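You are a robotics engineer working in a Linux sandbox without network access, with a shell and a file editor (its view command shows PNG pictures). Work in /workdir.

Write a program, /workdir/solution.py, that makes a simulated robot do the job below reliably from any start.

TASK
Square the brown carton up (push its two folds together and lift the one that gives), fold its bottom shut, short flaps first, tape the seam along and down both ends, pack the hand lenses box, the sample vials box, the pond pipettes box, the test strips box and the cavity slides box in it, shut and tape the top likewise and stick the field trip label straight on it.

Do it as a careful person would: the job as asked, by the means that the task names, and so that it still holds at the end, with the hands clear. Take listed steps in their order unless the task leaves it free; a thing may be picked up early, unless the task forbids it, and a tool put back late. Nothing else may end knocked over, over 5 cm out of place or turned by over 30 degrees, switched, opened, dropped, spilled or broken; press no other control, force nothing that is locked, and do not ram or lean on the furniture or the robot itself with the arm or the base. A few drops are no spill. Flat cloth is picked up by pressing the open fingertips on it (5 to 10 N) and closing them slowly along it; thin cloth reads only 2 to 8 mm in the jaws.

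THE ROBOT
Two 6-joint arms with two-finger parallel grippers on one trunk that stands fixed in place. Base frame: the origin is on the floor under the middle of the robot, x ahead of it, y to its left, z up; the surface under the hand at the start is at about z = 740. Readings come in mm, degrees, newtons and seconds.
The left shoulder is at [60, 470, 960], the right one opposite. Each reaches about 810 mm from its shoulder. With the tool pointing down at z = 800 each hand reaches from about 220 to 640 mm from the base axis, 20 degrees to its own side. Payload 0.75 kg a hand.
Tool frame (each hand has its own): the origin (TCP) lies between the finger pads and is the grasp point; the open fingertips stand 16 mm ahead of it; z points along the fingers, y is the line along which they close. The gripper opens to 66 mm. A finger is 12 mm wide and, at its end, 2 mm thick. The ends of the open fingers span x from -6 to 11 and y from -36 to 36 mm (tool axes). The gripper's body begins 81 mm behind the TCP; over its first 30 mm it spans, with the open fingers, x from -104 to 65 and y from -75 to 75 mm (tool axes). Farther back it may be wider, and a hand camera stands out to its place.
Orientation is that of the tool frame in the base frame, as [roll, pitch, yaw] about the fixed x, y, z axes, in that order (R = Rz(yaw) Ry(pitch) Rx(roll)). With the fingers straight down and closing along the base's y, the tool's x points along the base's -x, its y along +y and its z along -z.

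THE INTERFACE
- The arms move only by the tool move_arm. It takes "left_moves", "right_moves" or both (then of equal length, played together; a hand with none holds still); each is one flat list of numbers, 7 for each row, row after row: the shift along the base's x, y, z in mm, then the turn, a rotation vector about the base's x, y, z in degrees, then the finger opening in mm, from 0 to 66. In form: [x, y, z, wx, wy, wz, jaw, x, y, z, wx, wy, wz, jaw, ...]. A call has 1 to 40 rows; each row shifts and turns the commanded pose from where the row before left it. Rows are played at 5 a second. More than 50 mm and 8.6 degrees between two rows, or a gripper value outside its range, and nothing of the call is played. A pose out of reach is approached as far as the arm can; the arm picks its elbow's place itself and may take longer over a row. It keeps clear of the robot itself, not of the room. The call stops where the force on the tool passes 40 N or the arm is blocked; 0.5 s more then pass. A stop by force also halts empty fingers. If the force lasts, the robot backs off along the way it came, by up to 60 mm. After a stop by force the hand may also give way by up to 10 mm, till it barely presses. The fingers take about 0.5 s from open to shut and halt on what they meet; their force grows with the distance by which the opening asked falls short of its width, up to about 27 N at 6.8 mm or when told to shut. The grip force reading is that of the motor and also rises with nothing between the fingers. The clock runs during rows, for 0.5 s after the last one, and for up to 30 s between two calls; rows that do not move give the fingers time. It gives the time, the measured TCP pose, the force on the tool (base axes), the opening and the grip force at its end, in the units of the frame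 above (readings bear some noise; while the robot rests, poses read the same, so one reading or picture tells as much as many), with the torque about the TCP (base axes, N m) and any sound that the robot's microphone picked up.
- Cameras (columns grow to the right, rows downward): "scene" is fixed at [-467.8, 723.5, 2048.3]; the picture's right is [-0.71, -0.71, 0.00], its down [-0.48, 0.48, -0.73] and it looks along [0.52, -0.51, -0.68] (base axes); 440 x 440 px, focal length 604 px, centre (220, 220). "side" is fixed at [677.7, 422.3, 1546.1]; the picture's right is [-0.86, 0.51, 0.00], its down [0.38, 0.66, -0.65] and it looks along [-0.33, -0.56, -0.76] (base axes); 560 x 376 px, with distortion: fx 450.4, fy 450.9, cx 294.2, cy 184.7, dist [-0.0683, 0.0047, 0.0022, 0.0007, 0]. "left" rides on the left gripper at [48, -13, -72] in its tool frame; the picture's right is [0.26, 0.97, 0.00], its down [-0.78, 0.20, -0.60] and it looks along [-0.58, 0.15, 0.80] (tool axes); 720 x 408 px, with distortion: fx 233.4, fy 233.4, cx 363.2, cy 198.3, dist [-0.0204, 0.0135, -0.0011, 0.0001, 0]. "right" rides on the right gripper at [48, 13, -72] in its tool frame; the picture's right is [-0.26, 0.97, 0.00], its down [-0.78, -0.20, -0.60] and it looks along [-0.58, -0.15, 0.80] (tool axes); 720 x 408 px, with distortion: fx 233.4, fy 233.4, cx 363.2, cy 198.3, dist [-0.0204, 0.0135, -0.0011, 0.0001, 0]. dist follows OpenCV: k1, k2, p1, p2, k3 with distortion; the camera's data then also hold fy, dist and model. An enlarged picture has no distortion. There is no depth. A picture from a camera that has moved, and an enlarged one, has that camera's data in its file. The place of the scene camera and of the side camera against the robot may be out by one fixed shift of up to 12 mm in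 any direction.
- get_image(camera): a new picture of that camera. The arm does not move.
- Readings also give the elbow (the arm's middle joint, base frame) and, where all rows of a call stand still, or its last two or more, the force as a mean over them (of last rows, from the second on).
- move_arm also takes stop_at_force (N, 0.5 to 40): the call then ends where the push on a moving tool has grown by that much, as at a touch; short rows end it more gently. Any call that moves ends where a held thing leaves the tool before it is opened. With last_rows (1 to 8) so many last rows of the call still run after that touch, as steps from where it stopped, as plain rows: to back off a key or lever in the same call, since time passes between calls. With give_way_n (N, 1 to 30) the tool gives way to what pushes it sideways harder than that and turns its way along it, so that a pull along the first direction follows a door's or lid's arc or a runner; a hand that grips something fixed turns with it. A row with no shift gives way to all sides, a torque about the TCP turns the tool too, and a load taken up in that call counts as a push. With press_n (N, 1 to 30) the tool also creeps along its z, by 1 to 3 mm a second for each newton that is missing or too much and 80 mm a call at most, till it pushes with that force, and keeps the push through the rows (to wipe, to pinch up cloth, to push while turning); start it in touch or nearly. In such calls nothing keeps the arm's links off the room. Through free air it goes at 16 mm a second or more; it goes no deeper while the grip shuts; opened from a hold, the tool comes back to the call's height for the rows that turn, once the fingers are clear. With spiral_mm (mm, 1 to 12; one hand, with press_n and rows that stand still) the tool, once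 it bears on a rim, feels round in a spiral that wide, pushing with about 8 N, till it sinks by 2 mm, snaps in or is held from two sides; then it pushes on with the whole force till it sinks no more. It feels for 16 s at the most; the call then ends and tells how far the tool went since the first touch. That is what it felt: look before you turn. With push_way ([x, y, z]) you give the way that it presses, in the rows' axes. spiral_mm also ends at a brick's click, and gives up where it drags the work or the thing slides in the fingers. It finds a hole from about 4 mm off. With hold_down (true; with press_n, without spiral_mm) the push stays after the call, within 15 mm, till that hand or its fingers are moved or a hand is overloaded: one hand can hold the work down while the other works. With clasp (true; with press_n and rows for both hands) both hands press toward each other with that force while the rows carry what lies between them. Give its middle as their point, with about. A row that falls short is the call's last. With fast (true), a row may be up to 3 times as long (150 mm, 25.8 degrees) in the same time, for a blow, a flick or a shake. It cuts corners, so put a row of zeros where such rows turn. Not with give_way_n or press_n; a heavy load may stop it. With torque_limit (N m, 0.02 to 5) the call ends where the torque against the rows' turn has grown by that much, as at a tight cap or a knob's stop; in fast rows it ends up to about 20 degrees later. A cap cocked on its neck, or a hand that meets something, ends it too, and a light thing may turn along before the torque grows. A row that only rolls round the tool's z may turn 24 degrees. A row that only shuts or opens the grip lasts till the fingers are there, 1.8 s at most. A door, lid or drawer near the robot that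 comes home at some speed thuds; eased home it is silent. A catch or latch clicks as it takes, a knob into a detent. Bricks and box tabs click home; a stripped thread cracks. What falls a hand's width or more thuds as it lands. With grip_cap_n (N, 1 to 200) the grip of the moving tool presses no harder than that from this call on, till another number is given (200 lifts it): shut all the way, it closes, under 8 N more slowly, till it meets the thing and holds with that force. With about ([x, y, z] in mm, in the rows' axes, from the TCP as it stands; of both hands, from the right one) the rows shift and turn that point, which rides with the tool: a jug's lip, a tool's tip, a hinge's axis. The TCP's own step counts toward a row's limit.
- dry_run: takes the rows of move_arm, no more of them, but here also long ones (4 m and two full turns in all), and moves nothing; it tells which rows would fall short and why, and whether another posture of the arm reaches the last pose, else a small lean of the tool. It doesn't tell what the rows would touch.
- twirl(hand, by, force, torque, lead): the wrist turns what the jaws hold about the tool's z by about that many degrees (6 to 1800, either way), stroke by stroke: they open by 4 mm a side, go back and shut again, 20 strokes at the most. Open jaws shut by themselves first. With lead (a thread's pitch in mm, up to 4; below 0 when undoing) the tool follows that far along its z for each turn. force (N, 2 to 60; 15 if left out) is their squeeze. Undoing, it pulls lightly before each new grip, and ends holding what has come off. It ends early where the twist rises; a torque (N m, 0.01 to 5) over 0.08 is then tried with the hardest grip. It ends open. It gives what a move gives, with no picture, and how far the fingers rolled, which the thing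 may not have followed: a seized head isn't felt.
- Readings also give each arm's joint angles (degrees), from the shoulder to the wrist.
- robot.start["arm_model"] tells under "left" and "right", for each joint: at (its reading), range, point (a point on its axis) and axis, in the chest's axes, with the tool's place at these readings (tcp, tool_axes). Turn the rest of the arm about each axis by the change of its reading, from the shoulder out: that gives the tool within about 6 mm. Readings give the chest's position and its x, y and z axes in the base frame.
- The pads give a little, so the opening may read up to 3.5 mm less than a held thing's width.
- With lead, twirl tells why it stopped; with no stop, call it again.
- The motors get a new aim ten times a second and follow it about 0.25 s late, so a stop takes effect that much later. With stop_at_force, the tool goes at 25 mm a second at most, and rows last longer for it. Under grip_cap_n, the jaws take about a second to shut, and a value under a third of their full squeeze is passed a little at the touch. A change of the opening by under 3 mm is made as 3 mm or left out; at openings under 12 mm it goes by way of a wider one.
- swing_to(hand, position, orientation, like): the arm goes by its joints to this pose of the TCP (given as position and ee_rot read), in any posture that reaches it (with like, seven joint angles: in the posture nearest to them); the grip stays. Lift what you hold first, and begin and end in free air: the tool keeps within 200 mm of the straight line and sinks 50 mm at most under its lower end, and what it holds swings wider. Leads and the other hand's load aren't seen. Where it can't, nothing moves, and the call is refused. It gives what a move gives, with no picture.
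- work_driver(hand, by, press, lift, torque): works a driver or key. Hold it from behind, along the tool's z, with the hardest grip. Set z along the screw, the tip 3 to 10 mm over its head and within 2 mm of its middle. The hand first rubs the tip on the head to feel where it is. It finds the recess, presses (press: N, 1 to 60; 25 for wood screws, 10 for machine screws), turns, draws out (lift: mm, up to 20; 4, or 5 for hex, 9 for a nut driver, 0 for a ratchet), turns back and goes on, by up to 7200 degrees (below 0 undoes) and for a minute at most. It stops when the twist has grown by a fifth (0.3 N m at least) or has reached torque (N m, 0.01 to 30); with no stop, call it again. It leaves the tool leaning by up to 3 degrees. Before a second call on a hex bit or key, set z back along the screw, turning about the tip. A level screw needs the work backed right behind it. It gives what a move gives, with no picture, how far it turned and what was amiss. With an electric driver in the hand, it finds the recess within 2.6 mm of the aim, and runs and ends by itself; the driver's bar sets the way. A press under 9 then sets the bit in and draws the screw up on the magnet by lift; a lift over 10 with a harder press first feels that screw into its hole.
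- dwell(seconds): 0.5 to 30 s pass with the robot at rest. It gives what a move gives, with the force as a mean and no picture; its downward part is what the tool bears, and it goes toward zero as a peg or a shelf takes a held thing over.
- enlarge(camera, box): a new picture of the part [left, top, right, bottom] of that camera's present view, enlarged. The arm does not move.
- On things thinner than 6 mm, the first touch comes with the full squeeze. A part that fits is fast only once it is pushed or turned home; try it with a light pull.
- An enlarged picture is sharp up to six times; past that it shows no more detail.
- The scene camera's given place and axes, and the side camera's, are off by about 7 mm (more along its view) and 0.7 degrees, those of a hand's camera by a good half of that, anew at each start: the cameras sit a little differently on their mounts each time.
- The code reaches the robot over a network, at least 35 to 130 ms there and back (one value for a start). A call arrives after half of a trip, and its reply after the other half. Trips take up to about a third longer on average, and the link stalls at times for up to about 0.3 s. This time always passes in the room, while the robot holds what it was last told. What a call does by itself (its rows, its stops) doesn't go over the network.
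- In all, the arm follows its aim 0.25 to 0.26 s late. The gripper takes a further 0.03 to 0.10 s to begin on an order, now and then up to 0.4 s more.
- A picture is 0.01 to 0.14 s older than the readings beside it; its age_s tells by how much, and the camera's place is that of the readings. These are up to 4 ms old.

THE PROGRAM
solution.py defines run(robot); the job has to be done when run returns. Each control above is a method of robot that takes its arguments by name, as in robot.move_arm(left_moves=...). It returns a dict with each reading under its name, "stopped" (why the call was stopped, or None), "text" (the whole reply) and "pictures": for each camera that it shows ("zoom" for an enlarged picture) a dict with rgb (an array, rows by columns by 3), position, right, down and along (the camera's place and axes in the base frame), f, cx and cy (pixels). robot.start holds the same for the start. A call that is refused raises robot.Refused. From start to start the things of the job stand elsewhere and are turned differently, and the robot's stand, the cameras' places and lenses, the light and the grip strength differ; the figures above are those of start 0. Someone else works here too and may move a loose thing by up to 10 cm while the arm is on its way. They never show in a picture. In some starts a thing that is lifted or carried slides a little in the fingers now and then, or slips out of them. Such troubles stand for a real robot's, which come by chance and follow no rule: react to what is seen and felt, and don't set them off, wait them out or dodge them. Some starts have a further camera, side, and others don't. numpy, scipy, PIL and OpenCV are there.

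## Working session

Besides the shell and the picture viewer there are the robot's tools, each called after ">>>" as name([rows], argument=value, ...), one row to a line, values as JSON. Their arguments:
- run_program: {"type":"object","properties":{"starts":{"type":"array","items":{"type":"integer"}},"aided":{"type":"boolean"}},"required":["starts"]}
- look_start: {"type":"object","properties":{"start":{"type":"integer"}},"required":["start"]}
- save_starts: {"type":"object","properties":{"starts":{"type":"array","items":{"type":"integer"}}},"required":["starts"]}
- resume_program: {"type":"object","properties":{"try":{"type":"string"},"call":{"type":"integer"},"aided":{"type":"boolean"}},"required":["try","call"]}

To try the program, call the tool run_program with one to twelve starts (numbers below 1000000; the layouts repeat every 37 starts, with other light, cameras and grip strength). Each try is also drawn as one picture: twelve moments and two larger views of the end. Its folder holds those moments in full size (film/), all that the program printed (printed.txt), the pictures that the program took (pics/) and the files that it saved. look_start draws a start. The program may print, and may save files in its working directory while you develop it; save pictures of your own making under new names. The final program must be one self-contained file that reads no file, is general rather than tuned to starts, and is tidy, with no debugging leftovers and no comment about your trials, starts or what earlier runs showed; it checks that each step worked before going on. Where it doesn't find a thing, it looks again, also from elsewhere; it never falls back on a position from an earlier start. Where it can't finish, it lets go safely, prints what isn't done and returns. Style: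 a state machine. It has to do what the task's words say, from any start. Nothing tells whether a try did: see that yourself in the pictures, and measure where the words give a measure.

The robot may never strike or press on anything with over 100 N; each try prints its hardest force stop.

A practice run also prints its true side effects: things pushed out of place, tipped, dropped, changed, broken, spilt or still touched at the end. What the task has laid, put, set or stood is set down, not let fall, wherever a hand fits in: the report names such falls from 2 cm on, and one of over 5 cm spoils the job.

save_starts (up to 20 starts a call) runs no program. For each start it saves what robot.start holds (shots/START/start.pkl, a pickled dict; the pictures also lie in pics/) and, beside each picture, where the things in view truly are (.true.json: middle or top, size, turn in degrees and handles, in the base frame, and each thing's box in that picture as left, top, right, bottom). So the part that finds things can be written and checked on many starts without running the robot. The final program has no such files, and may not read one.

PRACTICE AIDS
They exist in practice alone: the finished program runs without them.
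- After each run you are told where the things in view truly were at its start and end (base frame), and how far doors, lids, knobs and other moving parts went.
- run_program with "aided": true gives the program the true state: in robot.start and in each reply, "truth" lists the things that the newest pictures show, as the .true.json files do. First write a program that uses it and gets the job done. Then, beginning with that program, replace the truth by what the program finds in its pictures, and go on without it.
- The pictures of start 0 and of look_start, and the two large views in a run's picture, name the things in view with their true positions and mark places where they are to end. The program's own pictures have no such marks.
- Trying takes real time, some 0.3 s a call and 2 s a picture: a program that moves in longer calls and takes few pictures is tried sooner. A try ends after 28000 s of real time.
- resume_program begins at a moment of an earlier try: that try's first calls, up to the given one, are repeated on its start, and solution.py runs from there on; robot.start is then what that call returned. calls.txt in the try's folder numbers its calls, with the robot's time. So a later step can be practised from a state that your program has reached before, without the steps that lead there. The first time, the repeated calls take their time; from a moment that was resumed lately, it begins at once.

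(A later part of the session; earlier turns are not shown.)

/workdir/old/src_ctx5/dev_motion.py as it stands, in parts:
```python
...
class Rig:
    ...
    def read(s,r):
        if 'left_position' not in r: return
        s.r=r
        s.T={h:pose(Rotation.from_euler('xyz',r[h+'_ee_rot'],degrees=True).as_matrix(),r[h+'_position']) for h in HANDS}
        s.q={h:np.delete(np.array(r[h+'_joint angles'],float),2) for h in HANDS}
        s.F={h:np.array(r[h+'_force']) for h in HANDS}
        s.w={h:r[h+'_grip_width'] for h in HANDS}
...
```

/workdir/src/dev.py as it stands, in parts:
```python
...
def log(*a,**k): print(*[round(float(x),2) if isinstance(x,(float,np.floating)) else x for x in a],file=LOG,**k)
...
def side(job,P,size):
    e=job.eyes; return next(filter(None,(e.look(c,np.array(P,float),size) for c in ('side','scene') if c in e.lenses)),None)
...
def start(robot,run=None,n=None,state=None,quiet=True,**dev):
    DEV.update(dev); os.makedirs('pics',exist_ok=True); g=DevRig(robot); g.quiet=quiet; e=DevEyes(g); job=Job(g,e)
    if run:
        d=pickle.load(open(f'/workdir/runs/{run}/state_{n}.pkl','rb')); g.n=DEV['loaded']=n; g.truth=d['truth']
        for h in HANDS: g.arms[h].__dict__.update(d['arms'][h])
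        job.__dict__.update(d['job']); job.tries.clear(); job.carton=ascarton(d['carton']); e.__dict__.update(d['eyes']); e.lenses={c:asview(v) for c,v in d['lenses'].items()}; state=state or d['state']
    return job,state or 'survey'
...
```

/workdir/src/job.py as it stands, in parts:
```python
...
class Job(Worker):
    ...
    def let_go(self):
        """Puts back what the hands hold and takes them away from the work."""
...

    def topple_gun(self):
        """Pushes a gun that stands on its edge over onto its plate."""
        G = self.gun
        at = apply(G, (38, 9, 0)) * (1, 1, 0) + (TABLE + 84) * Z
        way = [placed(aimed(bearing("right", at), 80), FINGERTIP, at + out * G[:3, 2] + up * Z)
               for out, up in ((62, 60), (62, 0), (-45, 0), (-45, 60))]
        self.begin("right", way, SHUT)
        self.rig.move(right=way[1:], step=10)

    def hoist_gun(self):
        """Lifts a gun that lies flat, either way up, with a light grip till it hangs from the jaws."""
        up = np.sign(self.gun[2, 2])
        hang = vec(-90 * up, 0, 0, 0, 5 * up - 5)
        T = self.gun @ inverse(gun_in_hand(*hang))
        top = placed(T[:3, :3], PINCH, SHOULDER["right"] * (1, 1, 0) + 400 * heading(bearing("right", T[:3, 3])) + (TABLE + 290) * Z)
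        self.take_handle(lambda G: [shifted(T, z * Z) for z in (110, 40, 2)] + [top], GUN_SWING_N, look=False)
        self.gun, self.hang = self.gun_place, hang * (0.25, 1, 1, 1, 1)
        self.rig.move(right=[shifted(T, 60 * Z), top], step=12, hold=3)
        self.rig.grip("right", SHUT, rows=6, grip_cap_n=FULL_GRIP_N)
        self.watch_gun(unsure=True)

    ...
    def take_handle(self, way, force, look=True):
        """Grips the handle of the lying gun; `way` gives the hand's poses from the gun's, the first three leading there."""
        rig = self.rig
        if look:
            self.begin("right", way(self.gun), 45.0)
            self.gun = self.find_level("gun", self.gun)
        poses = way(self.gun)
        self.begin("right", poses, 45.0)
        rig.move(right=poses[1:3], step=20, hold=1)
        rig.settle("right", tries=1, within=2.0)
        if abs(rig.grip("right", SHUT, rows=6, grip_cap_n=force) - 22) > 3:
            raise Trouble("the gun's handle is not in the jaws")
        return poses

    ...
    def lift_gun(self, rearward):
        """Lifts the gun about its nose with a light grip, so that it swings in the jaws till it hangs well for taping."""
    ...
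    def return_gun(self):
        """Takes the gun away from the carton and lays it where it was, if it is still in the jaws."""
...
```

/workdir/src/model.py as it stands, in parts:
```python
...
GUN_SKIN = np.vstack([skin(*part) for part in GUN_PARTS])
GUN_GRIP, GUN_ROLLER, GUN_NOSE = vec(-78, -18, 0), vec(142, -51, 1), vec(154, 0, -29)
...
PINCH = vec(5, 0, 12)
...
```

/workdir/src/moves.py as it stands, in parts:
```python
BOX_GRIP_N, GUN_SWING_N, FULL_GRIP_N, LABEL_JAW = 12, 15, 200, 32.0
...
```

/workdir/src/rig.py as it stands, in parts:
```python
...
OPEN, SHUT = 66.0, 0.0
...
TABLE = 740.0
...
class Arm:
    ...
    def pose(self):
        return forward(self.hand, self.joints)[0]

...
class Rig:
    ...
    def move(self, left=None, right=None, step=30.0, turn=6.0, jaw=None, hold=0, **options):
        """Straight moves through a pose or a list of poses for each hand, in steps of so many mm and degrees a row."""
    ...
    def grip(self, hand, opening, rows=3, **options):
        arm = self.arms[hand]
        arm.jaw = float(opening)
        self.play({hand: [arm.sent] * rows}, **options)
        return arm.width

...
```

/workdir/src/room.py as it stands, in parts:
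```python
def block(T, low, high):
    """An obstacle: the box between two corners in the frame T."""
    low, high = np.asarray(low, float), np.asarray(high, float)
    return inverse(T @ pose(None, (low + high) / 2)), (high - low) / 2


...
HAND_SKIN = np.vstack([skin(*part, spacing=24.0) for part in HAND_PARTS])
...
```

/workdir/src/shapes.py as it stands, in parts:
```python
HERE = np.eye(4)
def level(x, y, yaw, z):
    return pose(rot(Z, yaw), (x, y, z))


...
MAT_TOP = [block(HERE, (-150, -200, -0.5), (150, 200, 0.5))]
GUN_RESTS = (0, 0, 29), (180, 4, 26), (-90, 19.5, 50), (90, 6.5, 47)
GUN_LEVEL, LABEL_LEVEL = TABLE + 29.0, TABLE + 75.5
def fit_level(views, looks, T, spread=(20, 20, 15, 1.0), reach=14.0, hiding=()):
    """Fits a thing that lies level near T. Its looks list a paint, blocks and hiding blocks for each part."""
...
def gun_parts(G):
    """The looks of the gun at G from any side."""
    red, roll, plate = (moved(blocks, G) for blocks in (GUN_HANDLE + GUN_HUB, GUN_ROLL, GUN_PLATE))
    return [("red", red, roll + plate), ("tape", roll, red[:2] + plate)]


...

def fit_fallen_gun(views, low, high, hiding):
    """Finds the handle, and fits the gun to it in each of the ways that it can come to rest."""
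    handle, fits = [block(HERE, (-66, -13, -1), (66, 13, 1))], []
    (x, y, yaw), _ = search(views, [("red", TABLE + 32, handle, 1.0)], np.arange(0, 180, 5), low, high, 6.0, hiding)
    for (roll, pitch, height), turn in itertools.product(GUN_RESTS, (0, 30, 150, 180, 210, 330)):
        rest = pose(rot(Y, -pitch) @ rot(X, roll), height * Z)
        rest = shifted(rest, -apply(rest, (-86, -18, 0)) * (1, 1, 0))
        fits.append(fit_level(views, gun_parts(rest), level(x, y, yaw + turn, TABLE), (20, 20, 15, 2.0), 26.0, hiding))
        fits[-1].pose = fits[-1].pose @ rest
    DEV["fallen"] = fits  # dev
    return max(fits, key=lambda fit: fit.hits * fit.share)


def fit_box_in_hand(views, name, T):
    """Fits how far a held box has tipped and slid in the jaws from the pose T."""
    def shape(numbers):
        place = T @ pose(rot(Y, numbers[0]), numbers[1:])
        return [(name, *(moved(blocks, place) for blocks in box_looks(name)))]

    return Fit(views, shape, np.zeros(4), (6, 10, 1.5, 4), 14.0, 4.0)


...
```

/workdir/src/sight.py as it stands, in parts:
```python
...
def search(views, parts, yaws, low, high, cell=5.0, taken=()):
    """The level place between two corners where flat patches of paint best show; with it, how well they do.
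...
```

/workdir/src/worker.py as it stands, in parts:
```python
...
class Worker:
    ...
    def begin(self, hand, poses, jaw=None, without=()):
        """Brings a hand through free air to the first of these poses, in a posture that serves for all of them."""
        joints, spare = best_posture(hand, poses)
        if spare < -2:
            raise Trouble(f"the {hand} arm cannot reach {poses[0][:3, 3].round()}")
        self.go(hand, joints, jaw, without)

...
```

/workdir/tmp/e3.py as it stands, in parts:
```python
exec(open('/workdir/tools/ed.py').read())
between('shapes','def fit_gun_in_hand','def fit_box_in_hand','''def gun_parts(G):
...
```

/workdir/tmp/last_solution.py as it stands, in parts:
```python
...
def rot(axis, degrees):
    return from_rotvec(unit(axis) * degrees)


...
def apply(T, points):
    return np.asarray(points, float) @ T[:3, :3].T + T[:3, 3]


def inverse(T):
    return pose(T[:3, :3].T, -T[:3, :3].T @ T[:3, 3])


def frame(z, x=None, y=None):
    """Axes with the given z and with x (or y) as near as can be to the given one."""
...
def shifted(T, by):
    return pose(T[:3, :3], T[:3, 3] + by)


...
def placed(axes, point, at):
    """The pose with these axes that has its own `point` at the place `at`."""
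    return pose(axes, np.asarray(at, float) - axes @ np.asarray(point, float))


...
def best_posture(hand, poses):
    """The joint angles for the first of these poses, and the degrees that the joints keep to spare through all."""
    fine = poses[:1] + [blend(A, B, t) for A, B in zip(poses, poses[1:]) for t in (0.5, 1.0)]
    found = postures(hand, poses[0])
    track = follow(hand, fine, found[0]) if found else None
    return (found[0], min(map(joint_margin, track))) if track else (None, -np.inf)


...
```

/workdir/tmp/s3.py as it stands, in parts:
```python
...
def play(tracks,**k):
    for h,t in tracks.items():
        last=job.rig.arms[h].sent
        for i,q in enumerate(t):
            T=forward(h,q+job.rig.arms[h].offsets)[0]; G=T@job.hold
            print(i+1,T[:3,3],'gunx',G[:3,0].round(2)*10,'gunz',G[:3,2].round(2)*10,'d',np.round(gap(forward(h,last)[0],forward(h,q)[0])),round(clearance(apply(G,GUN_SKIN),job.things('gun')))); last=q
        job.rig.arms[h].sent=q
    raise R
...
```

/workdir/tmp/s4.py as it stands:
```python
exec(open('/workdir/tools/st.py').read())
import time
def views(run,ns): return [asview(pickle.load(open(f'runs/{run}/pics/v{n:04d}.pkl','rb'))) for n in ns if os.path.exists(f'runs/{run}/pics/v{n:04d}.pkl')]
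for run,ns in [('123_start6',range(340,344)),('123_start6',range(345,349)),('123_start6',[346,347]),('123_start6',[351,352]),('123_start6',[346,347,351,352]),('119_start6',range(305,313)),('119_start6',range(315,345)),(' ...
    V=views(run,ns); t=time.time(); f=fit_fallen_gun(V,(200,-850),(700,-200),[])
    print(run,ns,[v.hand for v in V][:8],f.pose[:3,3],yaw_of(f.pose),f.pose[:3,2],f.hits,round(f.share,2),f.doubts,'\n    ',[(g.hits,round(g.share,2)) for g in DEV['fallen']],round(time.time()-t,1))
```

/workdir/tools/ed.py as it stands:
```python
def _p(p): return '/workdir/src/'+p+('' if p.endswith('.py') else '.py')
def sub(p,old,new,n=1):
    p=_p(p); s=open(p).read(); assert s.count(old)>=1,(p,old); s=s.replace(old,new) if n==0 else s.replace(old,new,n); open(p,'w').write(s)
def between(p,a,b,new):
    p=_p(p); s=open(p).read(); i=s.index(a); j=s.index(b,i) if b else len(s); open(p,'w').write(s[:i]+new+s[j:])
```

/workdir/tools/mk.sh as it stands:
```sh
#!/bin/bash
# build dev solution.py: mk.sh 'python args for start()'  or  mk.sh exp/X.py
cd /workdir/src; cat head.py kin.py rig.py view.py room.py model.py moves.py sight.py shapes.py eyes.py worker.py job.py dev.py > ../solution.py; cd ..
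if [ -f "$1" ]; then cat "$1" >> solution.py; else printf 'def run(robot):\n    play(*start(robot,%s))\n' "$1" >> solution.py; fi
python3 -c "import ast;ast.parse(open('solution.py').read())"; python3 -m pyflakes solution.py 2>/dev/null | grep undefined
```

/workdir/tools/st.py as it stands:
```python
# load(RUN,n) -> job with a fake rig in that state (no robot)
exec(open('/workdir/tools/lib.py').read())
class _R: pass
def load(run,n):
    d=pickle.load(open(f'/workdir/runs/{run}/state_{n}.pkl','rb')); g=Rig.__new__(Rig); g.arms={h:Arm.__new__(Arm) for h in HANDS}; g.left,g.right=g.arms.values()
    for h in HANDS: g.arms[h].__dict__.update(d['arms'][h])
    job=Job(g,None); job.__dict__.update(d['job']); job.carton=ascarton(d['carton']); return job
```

```bash
cd /workdir && grep -v "^   \(hand\|samp\|pond\|test\|cavi\)" runs/129_start6/log.txt; cat runs/129_start6/printed.txt
```

```text
DROPPED 0 {'name': 'red tape gun', 'centre': array([ 459.9, -470.1,  768. ]), 'size': [307.0, 125.0, 58.0], 'yaw': np.float64(-73.51134860591792), 'tilt': 176, 'foot_top_z': [728.0, 807.0], 'handles': array([[ 450.7, -376.1,  762. ]])}
== take_stock 301 t0
   C #309 scsi 234 0.88 d1.3 bo [ 323.6 -158.3  -88.2   87.8] [84 84 91 81] | err [2.9 0.6 0.7 0.5] [90 90 90 90] 
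   C #315 LRscsi 483 0.84 d0.8 bo [ 320.  -159.9  -89.7   89. ] [101  95  91  83] | err [-0.7 -1.  -0.8  1.7] [90 90 90 90] 
== recover_gun 332 t0
   red tape gun #335 Rscsi 77 0.27 d1.0 NONE | true [ 459.9 -470.1  768. ] -73.51 176
   fallen [ 462.7 -470.8  766. ] -73.17 [ 0.  -0.1 -1. ] 498 0.62
   hang #359 Rscsi 369 0.68 d0.5 [ -1.2  -0.5  -0.5   4.1 -11.3] | true [-0.1  0.1] roller err [-2.6 -1.  -0.2]
   red tape gun #367 Rscsi 322 0.93 d0.9 [ 399.8 -618.   769.    -5.9] | err [ 0.3 -0.4  0.   0.6] 
== take_stock 367 t0
   C #372 scsi 210 0.78 d1.3 bo [ 322.9 -158.3  -88.6   88.3] [84 66 94 81] | err [2.2 0.6 0.3 1. ] [90 90 90 90] 
   C #378 LRscsi 511 0.80 d0.7 bo [ 319.9 -159.7  -89.5   88.8] [95 90 96 83] | err [-0.7 -0.8 -0.6  1.5] [90 90 90 90] 
== check_tape 395 t0
{'name': 'red tape gun', 'centre': array([ 399.6, -617.6,  769. ]), 'size': [307.0, 125.0, 58.0], 'yaw': np.float64(-6.511348605917913), 'tilt': 0, 'foot_top_z': [740.0, 798.0], 'handles': array([[ 304.5, -623.8,  769. ]])}
   red tape gun #400 Rscsi 317 0.94 d0.9 [ 399.7 -618.   769.    -5.9] | err [ 0.1 -0.3  0.   0.6] 
   hang #411 Rscsi 384 0.72 d0.6 [23.5 -0.2  0.7  6.5  6.5] | true [22.1  0. ] roller err [ 0.5 -1.4  0. ]
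   hang #415 Rscsi 400 0.73 d0.5 [23.8 -0.2  0.7  6.5  7.1] | true [22.2 -0.6] roller err [1.2 0.6 1.2]
no the right hand has no free way
   red tape gun #424 Rscsi 312 0.92 d0.9 [ 395.6 -617.9  769.    -4.8] | err [ 1.  -0.4  0.   0.7] 
   hang #435 Rscsi 396 0.74 d0.6 [22.7 -0.1  0.6  7.2  5.4] | true [21.8 -0.1] roller err [-1.   0.3  1.8]
   hang #439 Rscsi 399 0.74 d0.5 [22.9 -0.2  0.7  7.4  5.8] | true [21.5 -0.4] roller err [0.1 0.4 1.3]
   tight way right 0.47
441 t614 r p[ 316.7 -519.1  966.9] e[ 31.8 -20.  119.5] F[ 1. -4.  1.] w21.8  right hand out of reach, approached as far as the arm can=row 8 (row 8: the arm would meet the robot's body; short by 7.0 mm and 6.0 degrees)
no a move fell short: row 8 (row 8: the arm would meet the robot's body; short by 7.0 mm and 6.0 degrees)
```

```bash
cd /workdir && cat > exp/drop.py <<'E'
def run(robot):
    job,state=start(robot,'123_start6',297,stop='take_stock',halt=3)
    g=job.rig; job.gun_place=job.gun; job.unchecked_tape=True
    for k,(roll,yaw,at,ang) in enumerate([(90,-50,(440,-520),15),(-90,-10,(470,-520),25)]):
        if k: job.lift_gun(4)
        for dang in (0,10,20,30):
            G=pose(rot(Z,yaw)@rot(Y,ang+dang)@rot(X,roll),(*at,0)); G=shifted(G,Z*(TABLE+0-apply(G,GUN_SKIN)[:,2].min()))
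            T=G@inverse(job.hold)
            if best_posture('right',[shifted(T,90*Z),T])[1]>0 and apply(T,HAND_SKIN)[:,2].min()>TABLE+25: break
        try: job.begin('right',[shifted(T,90*Z),T],without=['gun']); g.move(right=T,step=12,hold=2)
        except Trouble as t: log('no',t); job.return_gun(); continue
        g.grip('right',66); g.grip('right',66)
        g.move(right=shifted(T,-90*T[:3,2]))
        job.let_go()
        side(job,(440,-520,760),500); log('DROPPED',dang,job.eyes.T().get('red tape gun'))
        play(job,'recover_gun')
        side(job,(440,-520,760),500); log(job.eyes.T().get('red tape gun'))
E
tools/mk.sh exp/drop.py
```

```text
(no output)
```

>>> resume_program(try="123_start6", call=297, aided=true)

```text
start 6: the program ran to its end; ended at 569 s after 74 calls; force stops 0; side effects: none; picture: runs/130_start6/film.png
truly, at the start (base frame, mm): brown carton middle [358.0, -195.0, 743.0], turned -96.0 degrees; hand lenses box middle [368.0, 31.0, 756.0], turned 90.0 degrees; brown carton inside top [319.0, -191.0, 815.0], turned -96.0 degrees; sample vials box middle [491.0, 51.0, 757.0], turned 72.0 degrees; pond pipettes box middle [417.0, 201.0, 754.0], turned 137.0 degrees; test strips box middle [288.0, 131.0, 753.0], turned 90.0 degrees; cavity slides box middle [293.0, 253.0, 751.0], turned -77.0 degrees; field trip label middle [598.0, -88.0, 815.0], turned -112.0 degrees; brown carton left wall middle [362.0, -160.0, 750.0], turned to 2.0 degrees (shut 90.0, open 0.0); brown carton left top flap middle [439.0, -169.0, 750.0], turned to 0.0 degrees (shut 90.0, open 0.0); brown carton left bottom flap middle [285.0, -152.0, 750.0], turned to 0.0 degrees (shut 90.0, open 0.0); brown carton front top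 flap middle [439.0, -204.0, 743.0], turned to 0.0 degrees (shut 90.0, open 0.0); brown carton front bottom flap middle [277.0, -186.0, 743.0], turned to 0.0 degrees (shut 90.0, open 0.0); brown carton back wall middle [342.0, -334.0, 752.0], turned to 178.0 degrees (shut 90.0, open 0.0); brown carton back top flap middle [423.0, -344.0, 752.0], turned to 0.0 degrees (shut 90.0, open 0.0); brown carton back bottom flap middle [262.0, -325.0, 752.0], turned to 0.0 degrees (shut 90.0, open 0.0)
truly, at the end (base frame, mm): brown carton middle [260.0, -155.0, 858.0], turned -88.0 degrees; hand lenses box middle [351.0, 353.0, 756.0], turned 159.0 degrees; brown carton inside top [331.0, -153.0, 898.0], turned -88.0 degrees; sample vials box middle [513.0, 355.0, 757.0], turned 166.0 degrees; pond pipettes box middle [417.0, 201.0, 754.0], turned 137.0 degrees; test strips box middle [513.0, 233.0, 753.0], turned 153.0 degrees; cavity slides box middle [293.0, 253.0, 751.0], turned -77.0 degrees; field trip label middle [598.0, -88.0, 815.0], turned -112.0 degrees; brown carton right bottom flap middle [336.0, -227.0, 900.0], turned to 90.0 degrees (shut 90.0, open 0.0); brown carton front bottom flap middle [295.0, -154.0, 904.0], turned to 90.2 degrees (shut 90.0, open 0.0); brown carton back bottom flap middle [368.0, -158.0, 903.0], turned to 90.4 degrees (shut 90.0, open 0.0); brown carton right wall middle [335.0, -263.0, 858.0], turned to 87.3 degrees (shut 90.0, open 0.0); brown carton left bottom flap middle [328.0, -85.0, 900.0], turned to 90.0 degrees (shut 90.0, open 0.0); brown carton back wall middle [403.0, -156.0, 858.0], turned to 92.7 degrees (shut 90.0, open 0.0); brown carton left wall middle [328.0, -49.0, 858.0], turned to 87.3 degrees (shut 90.0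, open 0.0); brown carton right top flap middle [335.0, -263.0, 781.0], turned to -0.0 degrees (shut 90.0, open 0.0)
truly, parts that move: brown carton left wall turns from 90 (shut) to 0 (open) degrees: 2 at the start, 2 to 87.3 on the way, 87.3 at the end; brown carton left top flap turns from 90 (shut) to 0 (open) degrees: 0 at the start, 0 to 0 on the way, 0 at the end; brown carton left bottom flap turns from 90 (shut) to 0 (open) degrees: 0 at the start, 0 to 90 on the way, 90 at the end; brown carton front top flap turns from 90 (shut) to 0 (open) degrees: 0 at the start, -1.2 to 0 on the way, -1.2 at the end; brown carton front bottom flap turns from 90 (shut) to 0 (open) degrees: 0 at the start, 0 to 90.2 on the way, 90.2 at the end; brown carton back wall turns from 90 (shut) to 0 (open) degrees: 178 at the start, 92.7 to 178 on the way, 92.7 at the end; brown carton back top flap turns from 90 (shut) to 0 (open) degrees: 0 at the start, 0 to 0 on the way, 0 at the end; brown carton back bottom flap turns from 90 (shut) to 0 (open) degrees: 0 at the start, 0 to 90.4 on the way, 90.4 at the end
recover_gun: the gun is not to be seen
```

```bash
cd /workdir && grep -v "^   \(hand\|samp\|pond\|test\|cavi\)" runs/130_start6/log.txt; cat runs/130_start6/printed.txt
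```

```text
299 t442 r p[ 393.2 -433.7  890.4] e[10.1 -0.6 40.7] F[-2. -3. 16.] w21.8 stopped in row 8 (right hand): the arm was blocked (hand on something outside); the commanded pose is now the measured one the right wrist leant on something, up to 46 N= hardest press of base, trunk or arm so far=46 N
no a move fell short: stopped in row 8 (right hand): the arm was blocked (hand on something outside); the commanded pose is now the measured one
300 t451 r p[ 438.3 -619.9 1178.6] e[-41.4  23.3 122.4] F[-7.  3. -9.] w21.8  the right wrist leant on something, up to 29 N= hardest press of base, trunk or arm so far=46 N
301 t452 r p[ 479.  -643.9 1049.3] e[-0.7 -0.7 -7. ] F[-8.  4. -6.] w21.8  hardest press of base, trunk or arm so far=46 N
302 t454 r p[ 477.9 -642.8  996.2] e[-1.9  0.4 -4.1] F[-0. -1.  2.] w21.8  hardest press of base, trunk or arm so far=46 N
303 t459 r p[ 314.2 -625.3  773.6] e[-0.4 -0.5  0.2] F[-8.  4.  8.] w21.8  hardest press of base, trunk or arm so far=46 N
304 t461 r p[ 314.8 -625.6  773.4] e[ 0.2 -0.8 -0. ] F[ 0. -1.  1.] w44.6  hardest press of base, trunk or arm so far=46 N
305 t463 r p[ 312.4 -624.8  878.9] e[-2.2  0.  -0.5] F[ 2.  0. -6.] w44.6  hardest press of base, trunk or arm so far=46 N
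306 t464 r p[ 319.2 -626.8  884.4] e[-2.4 -1.3  0.4] F[-5.  3. -1.] w44.6  hardest press of base, trunk or arm so far=46 N
   red tape gun #310 LRscsi 319 0.66 d0.9 [ 402.9 -616.7  769.    -5.4] | err [ 0.3 -1.1  0.   1.1] 
311 t465 r p[ 321.8 -627.8  881.8] e[-2.8 -0.5 -2.2] F[-5.  3.  0.] w44.6  hardest press of base, trunk or arm so far=46 N
312 t467 r p[ 322.8 -625.5  773.5] e[-1.8  1.8 -2.5] F[-2.  1.  3.] w44.6  hardest press of base, trunk or arm so far=46 N
313 t468 r p[ 324.4 -626.7  773.3] e[-0.2  0.6 -2.7] F[ 4. -2. -0.] w44.6  hardest press of base, trunk or arm so far=46 N
314 t471 r p[ 324.2 -626.7  773.2] e[-0.4  0.6 -2.8] F[-0. -0.  0.] w21.8  hardest press of base, trunk or arm so far=46 N
315 t475 r p[ 452.9 -639.6  960.5] e[-1.7  0.1 -4.4] F[-8.  2. -3.] w21.8  hardest press of base, trunk or arm so far=46 N
316 t477 r p[ 452.9 -639.4  989. ] e[-1.7  0.3 -7.9] F[  3.  -1. -10.] w21.8  hardest press of base, trunk or arm so far=46 N
317 t480 r p[ 392.3 -633.3 1068. ] e[-1.7  0.6 -6.9] F[ 6. -3. -5.] w21.8  hardest press of base, trunk or arm so far=46 N
318 t482 r p[ 391.3 -634.9 1069.9] e[-0.9 -1.1 -4.9] F[ 8. -6. -1.] w21.8  hardest press of base, trunk or arm so far=46 N
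   hang #322 LRscsi 389 0.72 d0.6 [22.6 -0.1  0.6  4.8  6.2] | true [21.3 -0.1] roller err [-0.2 -0.5  0.8]
323 t485 r p[ 391.2 -634.5 1069.7] e[-1.  -0.7 -5.1] F[ 7. -4. -1.] w21.8  hardest press of base, trunk or arm so far=46 N
   hang #327 LRscsi 381 0.70 d0.5 [22.8 -0.2  0.8  5.   6.8] | true [21.3 -0.7] roller err [0.3 1.4 1.6]
328 t495 r p[ 392.7 -517.9  986.5] e[3.4 1.9 3.2] F[ 6. -6. -5.] w21.8  hardest press of base, trunk or arm so far=46 N
329 t496 r p[ 387.7 -519.6  978.8] e[-1.7  0.2 -4.5] F[ 6. -4. -7.] w21.8  hardest press of base, trunk or arm so far=46 N
330 t499 r p[ 387.1 -518.3  886.5] e[-2.3  1.5 -6.8] F[ 1. -1.  2.] w21.8  hardest press of base, trunk or arm so far=46 N
331 t500 r p[ 387.8 -517.9  888.4] e[-1.6  1.9 -4.9] F[ 0. -1.  1.] w66.0  hardest press of base, trunk or arm so far=46 N
332 t502 r p[ 387.7 -517.8  888.4] e[-1.7  2.  -4.9] F[ 0. -2.  2.] w66.0  hardest press of base, trunk or arm so far=46 N
333 t503 r p[ 309.9 -542.2  930.3] e[ 0.4 -1.1  1.5] F[ 4. -5. -4.] w66.0  hardest press of base, trunk or arm so far=46 N
334 t512 r p[ 307.7 -486.8 1059.5] e[ -3.5   5.2 -23.2] F[ 2. -1. -6.] w66.0  hardest press of base, trunk or arm so far=46 N
335 t513 r p[ 309.9 -492.4 1082.2] e[-1.3 -0.5 -0.6] F[ 1. -0. -5.] w66.0  hardest press of base, trunk or arm so far=46 N
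337 t515 l p[322.3  -4.5 966.5] e[-0.7 -0.1 -9.9] F[ 0.  0. -6.] w0.0  hardest press of base, trunk or arm so far=46 N
338 t521 l p[ 302.3  403.6 1079.3] e[-1.2 -1.1 -3.4] F[ 6. -1.  3.] w0.0  hardest press of base, trunk or arm so far=46 N
DROPPED 0 {'name': 'red tape gun', 'centre': array([ 444.1, -452. ,  819. ]), 'size': [307.0, 125.0, 58.0], 'yaw': np.float64(40.48865139408209), 'tilt': 90, 'foot_top_z': [696.0, 941.0], 'handles': array([[ 385.6, -502.5,  875. ]])}
== recover_gun 341 t0
   red tape gun #344 Rscsi 29 0.10 d2.4 NONE | true [ 444.1 -452.   819. ] 40.49 90
345 t526 r p[ 253.8 -492.2  961.5] e[ 1.  -1.5  1.8] F[4. 1. 2.] w66.0  hardest press of base, trunk or arm so far=46 N
349 t528 r p[ 339.5 -541.3  999.7] e[ 0.4  1.2 -3.9] F[-4.  2. -3.] w66.0  hardest press of base, trunk or arm so far=46 N
353 t533 r p[ 253.3 -491.4  961.3] e[ 0.5 -0.6  1.7] F[ 3. -2.  3.] w66.0  hardest press of base, trunk or arm so far=46 N
   lookout gun right
357 t539 r p[ 339.2 -543.  1000.7] e[ 0.  -0.5 -2.9] F[-5.  3. -3.] w66.0  hardest press of base, trunk or arm so far=46 N
   lookout gun right
361 t549 r p[ 221.3 -366.8  939.4] e[-1.  -0.2  1. ] F[ 1.  7. -1.] w66.0  hardest press of base, trunk or arm so far=46 N
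   lookout gun right
365 t560 l p[ 303.5 -211.   966. ] e[-4.6 -0.3 -2.1] F[-7. 18. -1.] w65.7  hardest press of base, trunk or arm so far=46 N
   lookout gun left
!! TROUBLE recover_gun 369 the gun is not to be seen
   PEEK 370 Bb=90 Bw=93 Fb=90 Lb=90 Lw=87 Rb=90 Rt=-0 Rw=87
== take_stock 370 t0
None
recover_gun: the gun is not to be seen
```

```bash
cd /workdir && cat > tmp/e1.py <<'E'
exec(open('/workdir/tools/ed.py').read())
between('shapes','def fit_fallen_gun','def fit_box_in_hand','''def fit_fallen_gun(views, low, high, hiding):
    """Finds the handle, and fits the gun to it, for each of the ways that it can come to rest."""
    handle, fits = [block(HERE, (-66, -13, -1), (66, 13, 1))], []
    for roll, pitch, height in GUN_RESTS:
        rest = pose(rot(Y, -pitch) @ rot(X, roll), height * Z)
        middle = apply(rest, (-86, -18, 0))
        rest = shifted(rest, -middle * (1, 1, 0))
        (x, y, yaw), _ = search(views, [("red", TABLE + middle[2], handle, 1.0)], np.arange(0, 180, 5), low, high, 6.0, hiding)
        for turn in (0, 30, 150, 180, 210, 330):
            fits.append(fit_level(views, gun_parts(rest), level(x, y, yaw + turn, TABLE), (20, 20, 15, 2.0), 26.0, hiding))
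            fits[-1].pose = fits[-1].pose @ rest
    DEV["fallen"] = fits  # dev
    return max(fits, key=lambda fit: fit.hits * fit.share)


''')
sub('shapes','(-90, 19.5, 50), (90, 6.5, 47)','(-90, 19.5, 50), (-90, -25, 79), (90, 6.5, 47)')
E
python3 tmp/e1.py; sed -i "s/for run,ns in \[/for run,ns in [('130_start6',range(346,353)),/" tmp/s4.py; python3 tmp/s4.py | grep -v '^   '
cat > exp/drop.py <<'E'
def run(robot):
    job,state=start(robot,'123_start6',297,stop='take_stock',halt=3)
    g=job.rig; job.gun_place=job.gun; job.unchecked_tape=True
    for k,(roll,yaw,at,ang) in enumerate([(-90,-10,(470,-560),25),(90,-5,(440,-580),15)]):
        if k: job.lift_gun(4)
        for dang in (0,10,20,30):
            G=pose(rot(Z,yaw)@rot(Y,ang+dang)@rot(X,roll),(*at,0)); G=shifted(G,Z*(TABLE+0-apply(G,GUN_SKIN)[:,2].min()))
            T=G@inverse(job.hold)
            if best_posture('right',[shifted(T,90*Z),T])[1]>0 and apply(T,HAND_SKIN)[:,2].min()>TABLE+25: break
        try: job.begin('right',[shifted(T,90*Z),T],without=['gun']); g.move(right=T,step=12,hold=2)
        except Trouble as t: log('no',t); job.return_gun(); continue
        g.grip('right',66); g.grip('right',66)
        g.move(right=shifted(T,-90*T[:3,2]))
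        job.let_go()
        side(job,(440,-520,760),500); log('DROPPED',dang,job.eyes.T().get('red tape gun'))
        play(job,'recover_gun')
        side(job,(440,-520,760),500); log(job.eyes.T().get('red tape gun'))
E
tools/mk.sh exp/drop.py
```

```text
130_start6 range(346, 353) ['right', None, None, 'right', None, None] [ 446.1 -454.2  819. ] 40.124025708062106 [-0.6  0.8  0. ] 853 0.53 [0.8 0.6 0.2 0.7] 
123_start6 range(340, 344) ['left', 'right', None, None] [ 482.2 -417.9  790. ] -81.43508415855055 [1.  0.1 0. ] 177 0.62 [1.5 1.9 0.3 1.5] 
123_start6 range(345, 349) ['left', 'right', None, None] [ 481.8 -419.6  790. ] -81.95192664114568 [1.  0.1 0. ] 285 0.49 [1.2 1.3 0.3 1.1] 
123_start6 [346, 347] ['right', None] [ 483.1 -422.   790. ] -80.87996573690623 [1.  0.2 0. ] 133 0.6 [2.  2.  0.7 1.8] 
123_start6 [351, 352] ['right', None] [ 479.9 -418.3  790. ] -81.4840513777714 [1.  0.1 0. ] 77 0.76 [1.9 3.6 1.  1.9] 
123_start6 [346, 347, 351, 352] ['right', None, 'right', None] [ 483.1 -422.6  790. ] -80.9730696849945 [1.  0.2 0. ] 205 0.63 [1.6 1.9 0.6 1.7] 
119_start6 range(305, 313) [None, None, 'left', 'right', None, None] [ 545.9 -440.6  766. ] -79.67890006578041 [ 0.  -0.1 -1. ] 477 0.74 [0.7 0.9 0.3 0.8] 
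119_start6 range(315, 345) ['left', None, None, 'left', None, None, 'left', None] [ 545.2 -441.6  766. ] -79.94991432739286 [ 0.  -0.1 -1. ] 266 0.37 [1.  1.1 0.3 1.1] 
123_start6 range(219, 223) ['left', 'right', None, None] [ 400.3 -616.1  769. ] -6.279546646986282 [0. 0. 1.] 353 0.53 [0.9 0.7 0.2 0.9] 
123_start6 [220, 221] ['right', None] [ 400.6 -616.   769. ] -7.075671006494102 [0. 0. 1.] 200 0.61 [1.2 0.8 0.2 1.2] 
```

>>> resume_program(try="123_start6", call=297, aided=true)

```text
start 6: the program crashed; ended at 599 s after 124 calls; force stops 0; side effects: none; picture: runs/131_start6/film.png
truly, at the start (base frame, mm): brown carton middle [358.0, -195.0, 743.0], turned -96.0 degrees; hand lenses box middle [368.0, 31.0, 756.0], turned 90.0 degrees; brown carton inside top [319.0, -191.0, 815.0], turned -96.0 degrees; sample vials box middle [491.0, 51.0, 757.0], turned 72.0 degrees; pond pipettes box middle [417.0, 201.0, 754.0], turned 137.0 degrees; test strips box middle [288.0, 131.0, 753.0], turned 90.0 degrees; cavity slides box middle [293.0, 253.0, 751.0], turned -77.0 degrees; field trip label middle [598.0, -88.0, 815.0], turned -112.0 degrees; brown carton left wall middle [362.0, -160.0, 750.0], turned to 2.0 degrees (shut 90.0, open 0.0); brown carton left top flap middle [439.0, -169.0, 750.0], turned to 0.0 degrees (shut 90.0, open 0.0); brown carton left bottom flap middle [285.0, -152.0, 750.0], turned to 0.0 degrees (shut 90.0, open 0.0); brown carton front top flap middle [439.0, -204.0, 743.0], turned to 0.0 degrees (shut 90.0, open 0.0); brown carton front bottom flap middle [277.0, -186.0, 743.0], turned to 0.0 degrees (shut 90.0, open 0.0); brown carton back wall middle [342.0, -334.0, 752.0], turned to 178.0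 degrees (shut 90.0, open 0.0); brown carton back top flap middle [423.0, -344.0, 752.0], turned to 0.0 degrees (shut 90.0, open 0.0); brown carton back bottom flap middle [262.0, -325.0, 752.0], turned to 0.0 degrees (shut 90.0, open 0.0)
truly, at the end (base frame, mm): brown carton middle [250.0, -156.0, 858.0], turned -88.0 degrees; hand lenses box middle [351.0, 353.0, 756.0], turned 159.0 degrees; brown carton inside top [322.0, -154.0, 898.0], turned -88.0 degrees; sample vials box middle [513.0, 355.0, 757.0], turned 166.0 degrees; pond pipettes box middle [417.0, 201.0, 754.0], turned 137.0 degrees; test strips box middle [513.0, 233.0, 753.0], turned 153.0 degrees; cavity slides box middle [293.0, 253.0, 751.0], turned -77.0 degrees; field trip label middle [598.0, -88.0, 815.0], turned -112.0 degrees; brown carton left wall middle [319.0, -50.0, 858.0], turned to 87.3 degrees (shut 90.0, open 0.0); brown carton left bottom flap middle [319.0, -86.0, 900.0], turned to 89.9 degrees (shut 90.0, open 0.0); brown carton left top flap middle [319.0, -50.0, 781.0], turned to 0.0 degrees (shut 90.0, open 0.0); brown carton front bottom flap middle [286.0, -155.0, 904.0], turned to 90.2 degrees (shut 90.0, open 0.0); brown carton back bottom flap middle [358.0, -159.0, 904.0], turned to 89.6 degrees (shut 90.0, open 0.0); brown carton back wall middle [394.0, -158.0, 858.0], turned to 92.7 degrees (shut 90.0, open 0.0); brown carton front top flap middle [251.0, -156.0, 777.0], turned to 0.8 degrees (shut 90.0, open 0.0); brown carton back top flap middle [394.0, -158.0, 777.0], turned to 0.3 degrees (shut 90.0, open 0.0)
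truly, parts that move: brown carton left wall turns from 90 (shut) to 0 (open) degrees: 2 at the start, 2 to 87.3 on the way, 87.3 at the end; brown carton left top flap turns from 90 (shut) to 0 (open) degrees: 0 at the start, 0 to 0 on the way, 0 at the end; brown carton left bottom flap turns from 90 (shut) to 0 (open) degrees: 0 at the start, 0 to 89.9 on the way, 89.9 at the end; brown carton front top flap turns from 90 (shut) to 0 (open) degrees: 0 at the start, 0 to 0.8 on the way, 0.8 at the end; brown carton front bottom flap turns from 90 (shut) to 0 (open) degrees: 0 at the start, 0 to 90.2 on the way, 90.2 at the end; brown carton back wall turns from 90 (shut) to 0 (open) degrees: 178 at the start, 92.7 to 178 on the way, 92.7 at the end; brown carton back top flap turns from 90 (shut) to 0 (open) degrees: 0 at the start, 0 to 0.3 on the way, 0.3 at the end; brown carton back bottom flap turns from 90 (shut) to 0 (open) degrees: 0 at the start, 0 to 89.6 on the way, 89.6 at the end
recover_gun: the gun is not back in its place
Traceback (most recent call last):
  File "solution.py", line 2791, in run
    if k: job.lift_gun(4)
          ~~~~~~~~~~~~^^^
  File "solution.py", line 2383, in lift_gun
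    rig, poses = self.rig, self.take_handle(way, GUN_SWING_N)
                           ~~~~~~~~~~~~~~~~^^^^^^^^^^^^^^^^^^
  File "solution.py", line 2356, in take_handle
    self.gun = self.find_level("gun", self.gun)
               ~~~~~~~~~~~~~~~^^^^^^^^^^^^^^^^^
  File "solution.py", line 1646, in find_level
    return self.find(kind, lambda: self.eyes.level_thing(kind, guess), point, {"gun": 400, "label": 200}[kind], fresh)
           ~~~~~~~~~^^^^^^^^^^^^^^^^^^^^^^^^^^^^^^^^^^^^^^^^^^^^^^^^^^^^^^^^^^^^^^^^^^^^^^^^^^^^^^^^^^^^^^^^^^^^^^^^^^
  File "solution.py", line 1611, in find
    raise Trouble(f"the {name} is not to be seen")
<run_path>.Trouble: the gun is not to be seen
```

```bash
cd /workdir && grep -v "^   \(hand\|samp\|pond\|test\|cavi\)" runs/131_start6/log.txt | cut -c1-220; cat runs/131_start6/printed.txt
```

```text
DROPPED 0 {'name': 'red tape gun', 'centre': array([ 370.2, -545.3,  789. ]), 'size': [307.0, 125.0, 58.0], 'yaw': np.float64(42.48865139408209), 'tilt': 90, 'foot_top_z': [676.0, 903.0], 'handles': array([[ 301.7, -608.
== recover_gun 310 t0
   red tape gun #313 Rscsi 85 0.26 d1.3 NONE | true [ 370.2 -545.3  789. ] 42.49 90
   fallen [ 372.1 -546.9  790. ] 41.9 [-0.7  0.7  0. ] 826 0.49
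   red tape gun #334 Rscsi 50 0.19 d1.3 NONE | true [ 408.8 -596.7  789. ] 21.49 90
   fallen [ 410.2 -598.4  790. ] 20.6 [-0.4  0.9  0. ] 744 0.55
   red tape gun #355 Rscsi 68 0.23 d1.4 NONE | true [ 426.2 -656.8  789. ] -1.51 90
   fallen [ 427.5 -658.3  790. ] -1.05 [0. 1. 0.] 636 0.6
   red tape gun #375 scsi 84 0.33 d1.5 NONE | true [ 418.7 -716.8  789. ] -23.51 90
   fallen [ 419.5 -718.3  790. ] -23.46 [0.4 0.9 0. ] 700 0.65
!! TROUBLE recover_gun 393 the gun is not back in its place
   PEEK 394 
== take_stock 394 t0
{'name': 'red tape gun', 'centre': array([ 396.3, -766.6,  789. ]), 'size': [307.0, 125.0, 58.0], 'yaw': np.float64(-40.51134860591791), 'tilt': 90, 'foot_top_z': [676.0, 903.0], 'handles': array([[ 324.8, -705.9,  772. 
   red tape gun #399 Rscsi 81 0.38 d1.4 NONE | true [ 396.3 -766.6  789. ] -40.51 90
   lookout gun right
   red tape gun #403 RscsiRscsi 212 0.36 d0.9 NONE | true [ 396.3 -766.6  789. ] -40.51 90
   lookout gun right
   red tape gun #407 RscsiRscsi 322 0.33 d0.8 NONE | true [ 396.3 -766.6  789. ] -40.51 90
   lookout gun right
   red tape gun #411 RscsiRscsi 456 0.33 d0.7 NONE | true [ 396.3 -766.6  789. ] -40.51 90
   lookout gun right
   red tape gun #416 scsiLRscsi 456 0.33 d0.7 NONE
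   lookout gun right
   red tape gun #421 scsiLRscsi 463 0.33 d0.7 NONE
recover_gun: the gun is not back in its place
Traceback (most recent call last):
  File "solution.py", line 2791, in run
    if k: job.lift_gun(4)
          ~~~~~~~~~~~~^^^
  File "solution.py", line 2383, in lift_gun
    rig, poses = self.rig, self.take_handle(way, GUN_SWING_N)
                           ~~~~~~~~~~~~~~~~^^^^^^^^^^^^^^^^^^
  File "solution.py", line 2356, in take_handle
    self.gun = self.find_level("gun", self.gun)
               ~~~~~~~~~~~~~~~^^^^^^^^^^^^^^^^^
  File "solution.py", line 1646, in find_level
    return self.find(kind, lambda: self.eyes.level_thing(kind, guess), point, {"gun": 400, "label": 200}[kind], fresh)
           ~~~~~~~~~^^^^^^^^^^^^^^^^^^^^^^^^^^^^^^^^^^^^^^^^^^^^^^^^^^^^^^^^^^^^^^^^^^^^^^^^^^^^^^^^^^^^^^^^^^^^^^^^^^
  File "solution.py", line 1611, in find
    raise Trouble(f"the {name} is not to be seen")
<run_path>.Trouble: the gun is not to be seen
```

```bash
cd /workdir && cat > tmp/e1.py <<'E'
exec(open('/workdir/tools/ed.py').read())
between('job','    def topple_gun','    def hoist_gun','''    def topple_gun(self):
        """Takes a gun that stands on its edge by the handle, and tips it over onto its plate."""
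        G, ways = self.gun, []
        along, foot = np.cross(G[:3, 2], Z), apply(G, (38, 9, -27)) * (1, 1, 0) + TABLE * Z
        for side, lean in itertools.product((1, -1), (0, 20, -20)):
            T = placed(rot(G[:3, 2], lean) @ frame(-Z, x=side * along), PINCH, apply(G, GUN_GRIP))
            tipped = [placed(rot(along, angle), foot, foot) @ T for angle in (16, 32, 48)]
            ways.append([T @ pose(None, -back * Z) for back in (110, 40, 0)] + tipped + [tipped[-1] @ pose(None, -90 * Z)])
        way = max(ways, key=lambda way: min(best_posture("right", way)[1], 10))
        self.take_handle(lambda G: way, FULL_GRIP_N, look=False)
        self.rig.move(right=way[3:6], step=10, turn=4, hold=1)
        self.rig.grip("right", OPEN)
        self.rig.move(right=way[6], step=12)

''')
sub('job','''        if abs(rig.grip("right", SHUT, rows=6, grip_cap_n=force) - 22) > 3:
''','''        if not 19 < rig.grip("right", SHUT, rows=6, grip_cap_n=force) < 31:
''')
E
python3 tmp/e1.py; sed -i "s/    for k,(roll/    for k,(roll/; s/        if k: job.lift_gun(4)/        if job.gun_place is not None and k: break\n        if k: job.lift_gun(4)/; s/halt=3/halt=3,quiet=False/" exp/drop.py; tools/mk.sh exp/drop.py
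```

```text
(no output)
```

>>> resume_program(try="123_start6", call=297, aided=true)

```text
start 6: the program ran to its end; ended at 497 s after 38 calls; force stops 0; side effects: pond gun is still touched; picture: runs/132_start6/film.png
truly, at the start (base frame, mm): brown carton middle [358.0, -195.0, 743.0], turned -96.0 degrees; hand lenses box middle [368.0, 31.0, 756.0], turned 90.0 degrees; brown carton inside top [319.0, -191.0, 815.0], turned -96.0 degrees; sample vials box middle [491.0, 51.0, 757.0], turned 72.0 degrees; pond pipettes box middle [417.0, 201.0, 754.0], turned 137.0 degrees; test strips box middle [288.0, 131.0, 753.0], turned 90.0 degrees; cavity slides box middle [293.0, 253.0, 751.0], turned -77.0 degrees; field trip label middle [598.0, -88.0, 815.0], turned -112.0 degrees; brown carton left wall middle [362.0, -160.0, 750.0], turned to 2.0 degrees (shut 90.0, open 0.0); brown carton left top flap middle [439.0, -169.0, 750.0], turned to 0.0 degrees (shut 90.0, open 0.0); brown carton left bottom flap middle [285.0, -152.0, 750.0], turned to 0.0 degrees (shut 90.0, open 0.0); brown carton front top flap middle [439.0, -204.0, 743.0], turned to 0.0 degrees (shut 90.0, open 0.0); brown carton front bottom flap middle [277.0, -186.0, 743.0], turned to 0.0 degrees (shut 90.0, open 0.0); brown carton back wall middle [342.0, -334.0, 752.0], turned to 178.0 degrees (shut 90.0, open 0.0); brown carton back top flap middle [423.0, -344.0, 752.0], turned to 0.0 degrees (shut 90.0, open 0.0); brown carton back bottom flap middle [262.0, -325.0, 752.0], turned to 0.0 degrees (shut 90.0, open 0.0)
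truly, at the end (base frame, mm): brown carton middle [250.0, -156.0, 858.0], turned -88.0 degrees; hand lenses box middle [351.0, 353.0, 756.0], turned 159.0 degrees; brown carton inside top [322.0, -154.0, 898.0], turned -88.0 degrees; sample vials box middle [513.0, 355.0, 757.0], turned 166.0 degrees; pond pipettes box middle [417.0, 201.0, 754.0], turned 137.0 degrees; test strips box middle [513.0, 233.0, 753.0], turned 153.0 degrees; cavity slides box middle [293.0, 253.0, 751.0], turned -77.0 degrees; field trip label middle [598.0, -88.0, 815.0], turned -112.0 degrees; red tape gun middle [360.0, -514.0, 789.0], turned 35.0 degrees; brown carton right top flap middle [325.0, -264.0, 781.0], turned to -0.0 degrees (shut 90.0, open 0.0); brown carton right wall middle [325.0, -264.0, 858.0], turned to 87.3 degrees (shut 90.0, open 0.0); brown carton right bottom flap middle [325.0, -228.0, 900.0], turned to 89.9 degrees (shut 90.0, open 0.0); brown carton front top flap middle [251.0, -156.0, 777.0], turned to 0.8 degrees (shut 90.0, open 0.0); brown carton back top flap middle [394.0, -158.0, 777.0], turned to 0.3 degrees (shut 90.0, open 0.0); carton leaflet middle [712.0, -498.0, 873.0], turned -85.0 degrees; brown carton back wall middle [394.0, -158.0, 858.0], turned to 92.7 degrees (shut 90.0, open 0.0)
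truly, parts that move: brown carton left wall turns from 90 (shut) to 0 (open) degrees: 2 at the start, 2 to 87.3 on the way, 87.3 at the end; brown carton left top flap turns from 90 (shut) to 0 (open) degrees: 0 at the start, 0 to 0 on the way, 0 at the end; brown carton left bottom flap turns from 90 (shut) to 0 (open) degrees: 0 at the start, 0 to 89.9 on the way, 89.9 at the end; brown carton front top flap turns from 90 (shut) to 0 (open) degrees: 0 at the start, 0 to 0.8 on the way, 0.8 at the end; brown carton front bottom flap turns from 90 (shut) to 0 (open) degrees: 0 at the start, 0 to 90.2 on the way, 90.2 at the end; brown carton back wall turns from 90 (shut) to 0 (open) degrees: 178 at the start, 92.7 to 178 on the way, 92.7 at the end; brown carton back top flap turns from 90 (shut) to 0 (open) degrees: 0 at the start, 0 to 0.3 on the way, 0.3 at the end; brown carton back bottom flap turns from 90 (shut) to 0 (open) degrees: 0 at the start, 0 to 89.6 on the way, 89.6 at the end
recover_gun: the gun's handle is not in the jaws
```

```bash
cd /workdir && grep -v "^   \(hand\|samp\|pond\|test\|cavi\)" runs/132_start6/log.txt | cut -c1-180; cat runs/132_start6/printed.txt
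```

```text
298 t441 r p[ 380.4 -526.9 1043.6] e[-3.9 30.4 57.8] F[-1. -0. -0.] w21.8 
299 t442 r p[ 382.4 -557.6  977.2] e[-2.  -0.2 -8.6] F[-2.  2. -1.] w21.8 
300 t445 r p[ 381.1 -556.3  889.3] e[-3.3  1.1 -6.5] F[ 1. -0.  1.] w21.8 
301 t446 r p[ 381.8 -556.4  891.1] e[-2.6  0.9 -4.7] F[-0. -3. -0.] w66.0 
302 t448 r p[ 381.8 -556.3  891.1] e[-2.6  1.  -4.7] F[ 0. -1. -0.] w66.0 
303 t449 r p[ 304.2 -582.5  929.9] e[-1.   0.3 -0.4] F[ 2. -5. -4.] w66.0 
304 t458 r p[ 308.9 -492.2 1067.3] e[ -2.3  -0.3 -15.5] F[ 2. -1. -5.] w66.0 
305 t458 r p[ 310.6 -493.  1082.6] e[-0.6 -1.1 -0.1] F[ 1. -1. -4.] w66.0 
306 t460 l p[322.8  -2.6 974.8] e[-0.1  1.  -3.6] F[-0.  1. -6.] w0.0 
307 t466 l p[ 303.5  405.6 1083.7] e[-0.   0.9  1. ] F[ 7. -2.  4.] w0.0 
DROPPED 0 {'name': 'red tape gun', 'centre': array([ 355.5, -517.2,  789. ]), 'size': [307.0, 125.0, 58.0], 'yaw': np.float64(35.48865139408209), 'tilt': 90, 'foot_top_z': [676.0, 
== recover_gun 310 t0
   red tape gun #313 Rscsi 71 0.25 d1.4 NONE | true [ 355.5 -517.2  789. ] 35.49 90
314 t471 r p[ 252.5 -490.1  961.1] e[1.2 0.5 1.4] F[4. 1. 3.] w66.0 
318 t473 r p[ 337.7 -541.9  998.9] e[-0.   0.4 -4.7] F[-5.  3. -3.] w66.0 
322 t479 r p[ 194.4 -492.3  996.7] e[ 0.6 -0.5  1.5] F[ 2. -1.  2.] w66.0 
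326 t481 r p[ 276.6 -548.6 1036.4] e[-0.6 -0.3 -2.7] F[-3.  2. -4.] w66.0 
   fallen [ 357.4 -517.7  790. ] 35.89 [-0.6  0.8  0. ] 697 0.57
330 t491 r p[ 288.4 -568.1  900.9] e[-0.5 -0.9 -2.1] F[ 0. -0.  4.] w44.9 
331 t493 r p[ 286.  -567.3  791.7] e[-2.9 -0.  -1.3] F[-0. -1.  3.] w44.9 
332 t494 r p[ 286.  -565.9  790.7] e[-2.8  1.4 -2.3] F[-4.  2.  0.] w44.9 
333 t496 r p[ 286.5 -566.   790.8] e[-2.4  1.2 -2.2] F[-3.  2.  2.] w33.7 
!! TROUBLE recover_gun 333 the gun's handle is not in the jaws
   PEEK 334 Bt=0 Bw=93 Ft=1 Rb=90 Rt=-0 Rw=87
== take_stock 334 t0
{'name': 'red tape gun', 'centre': array([ 355.5, -516.2,  789. ]), 'size': [307.0, 125.0, 58.0], 'yaw': np.float64(34.48865139408209), 'tilt': 90, 'foot_top_z': [676.0, 903.0], 'h
recover_gun: the gun's handle is not in the jaws
```

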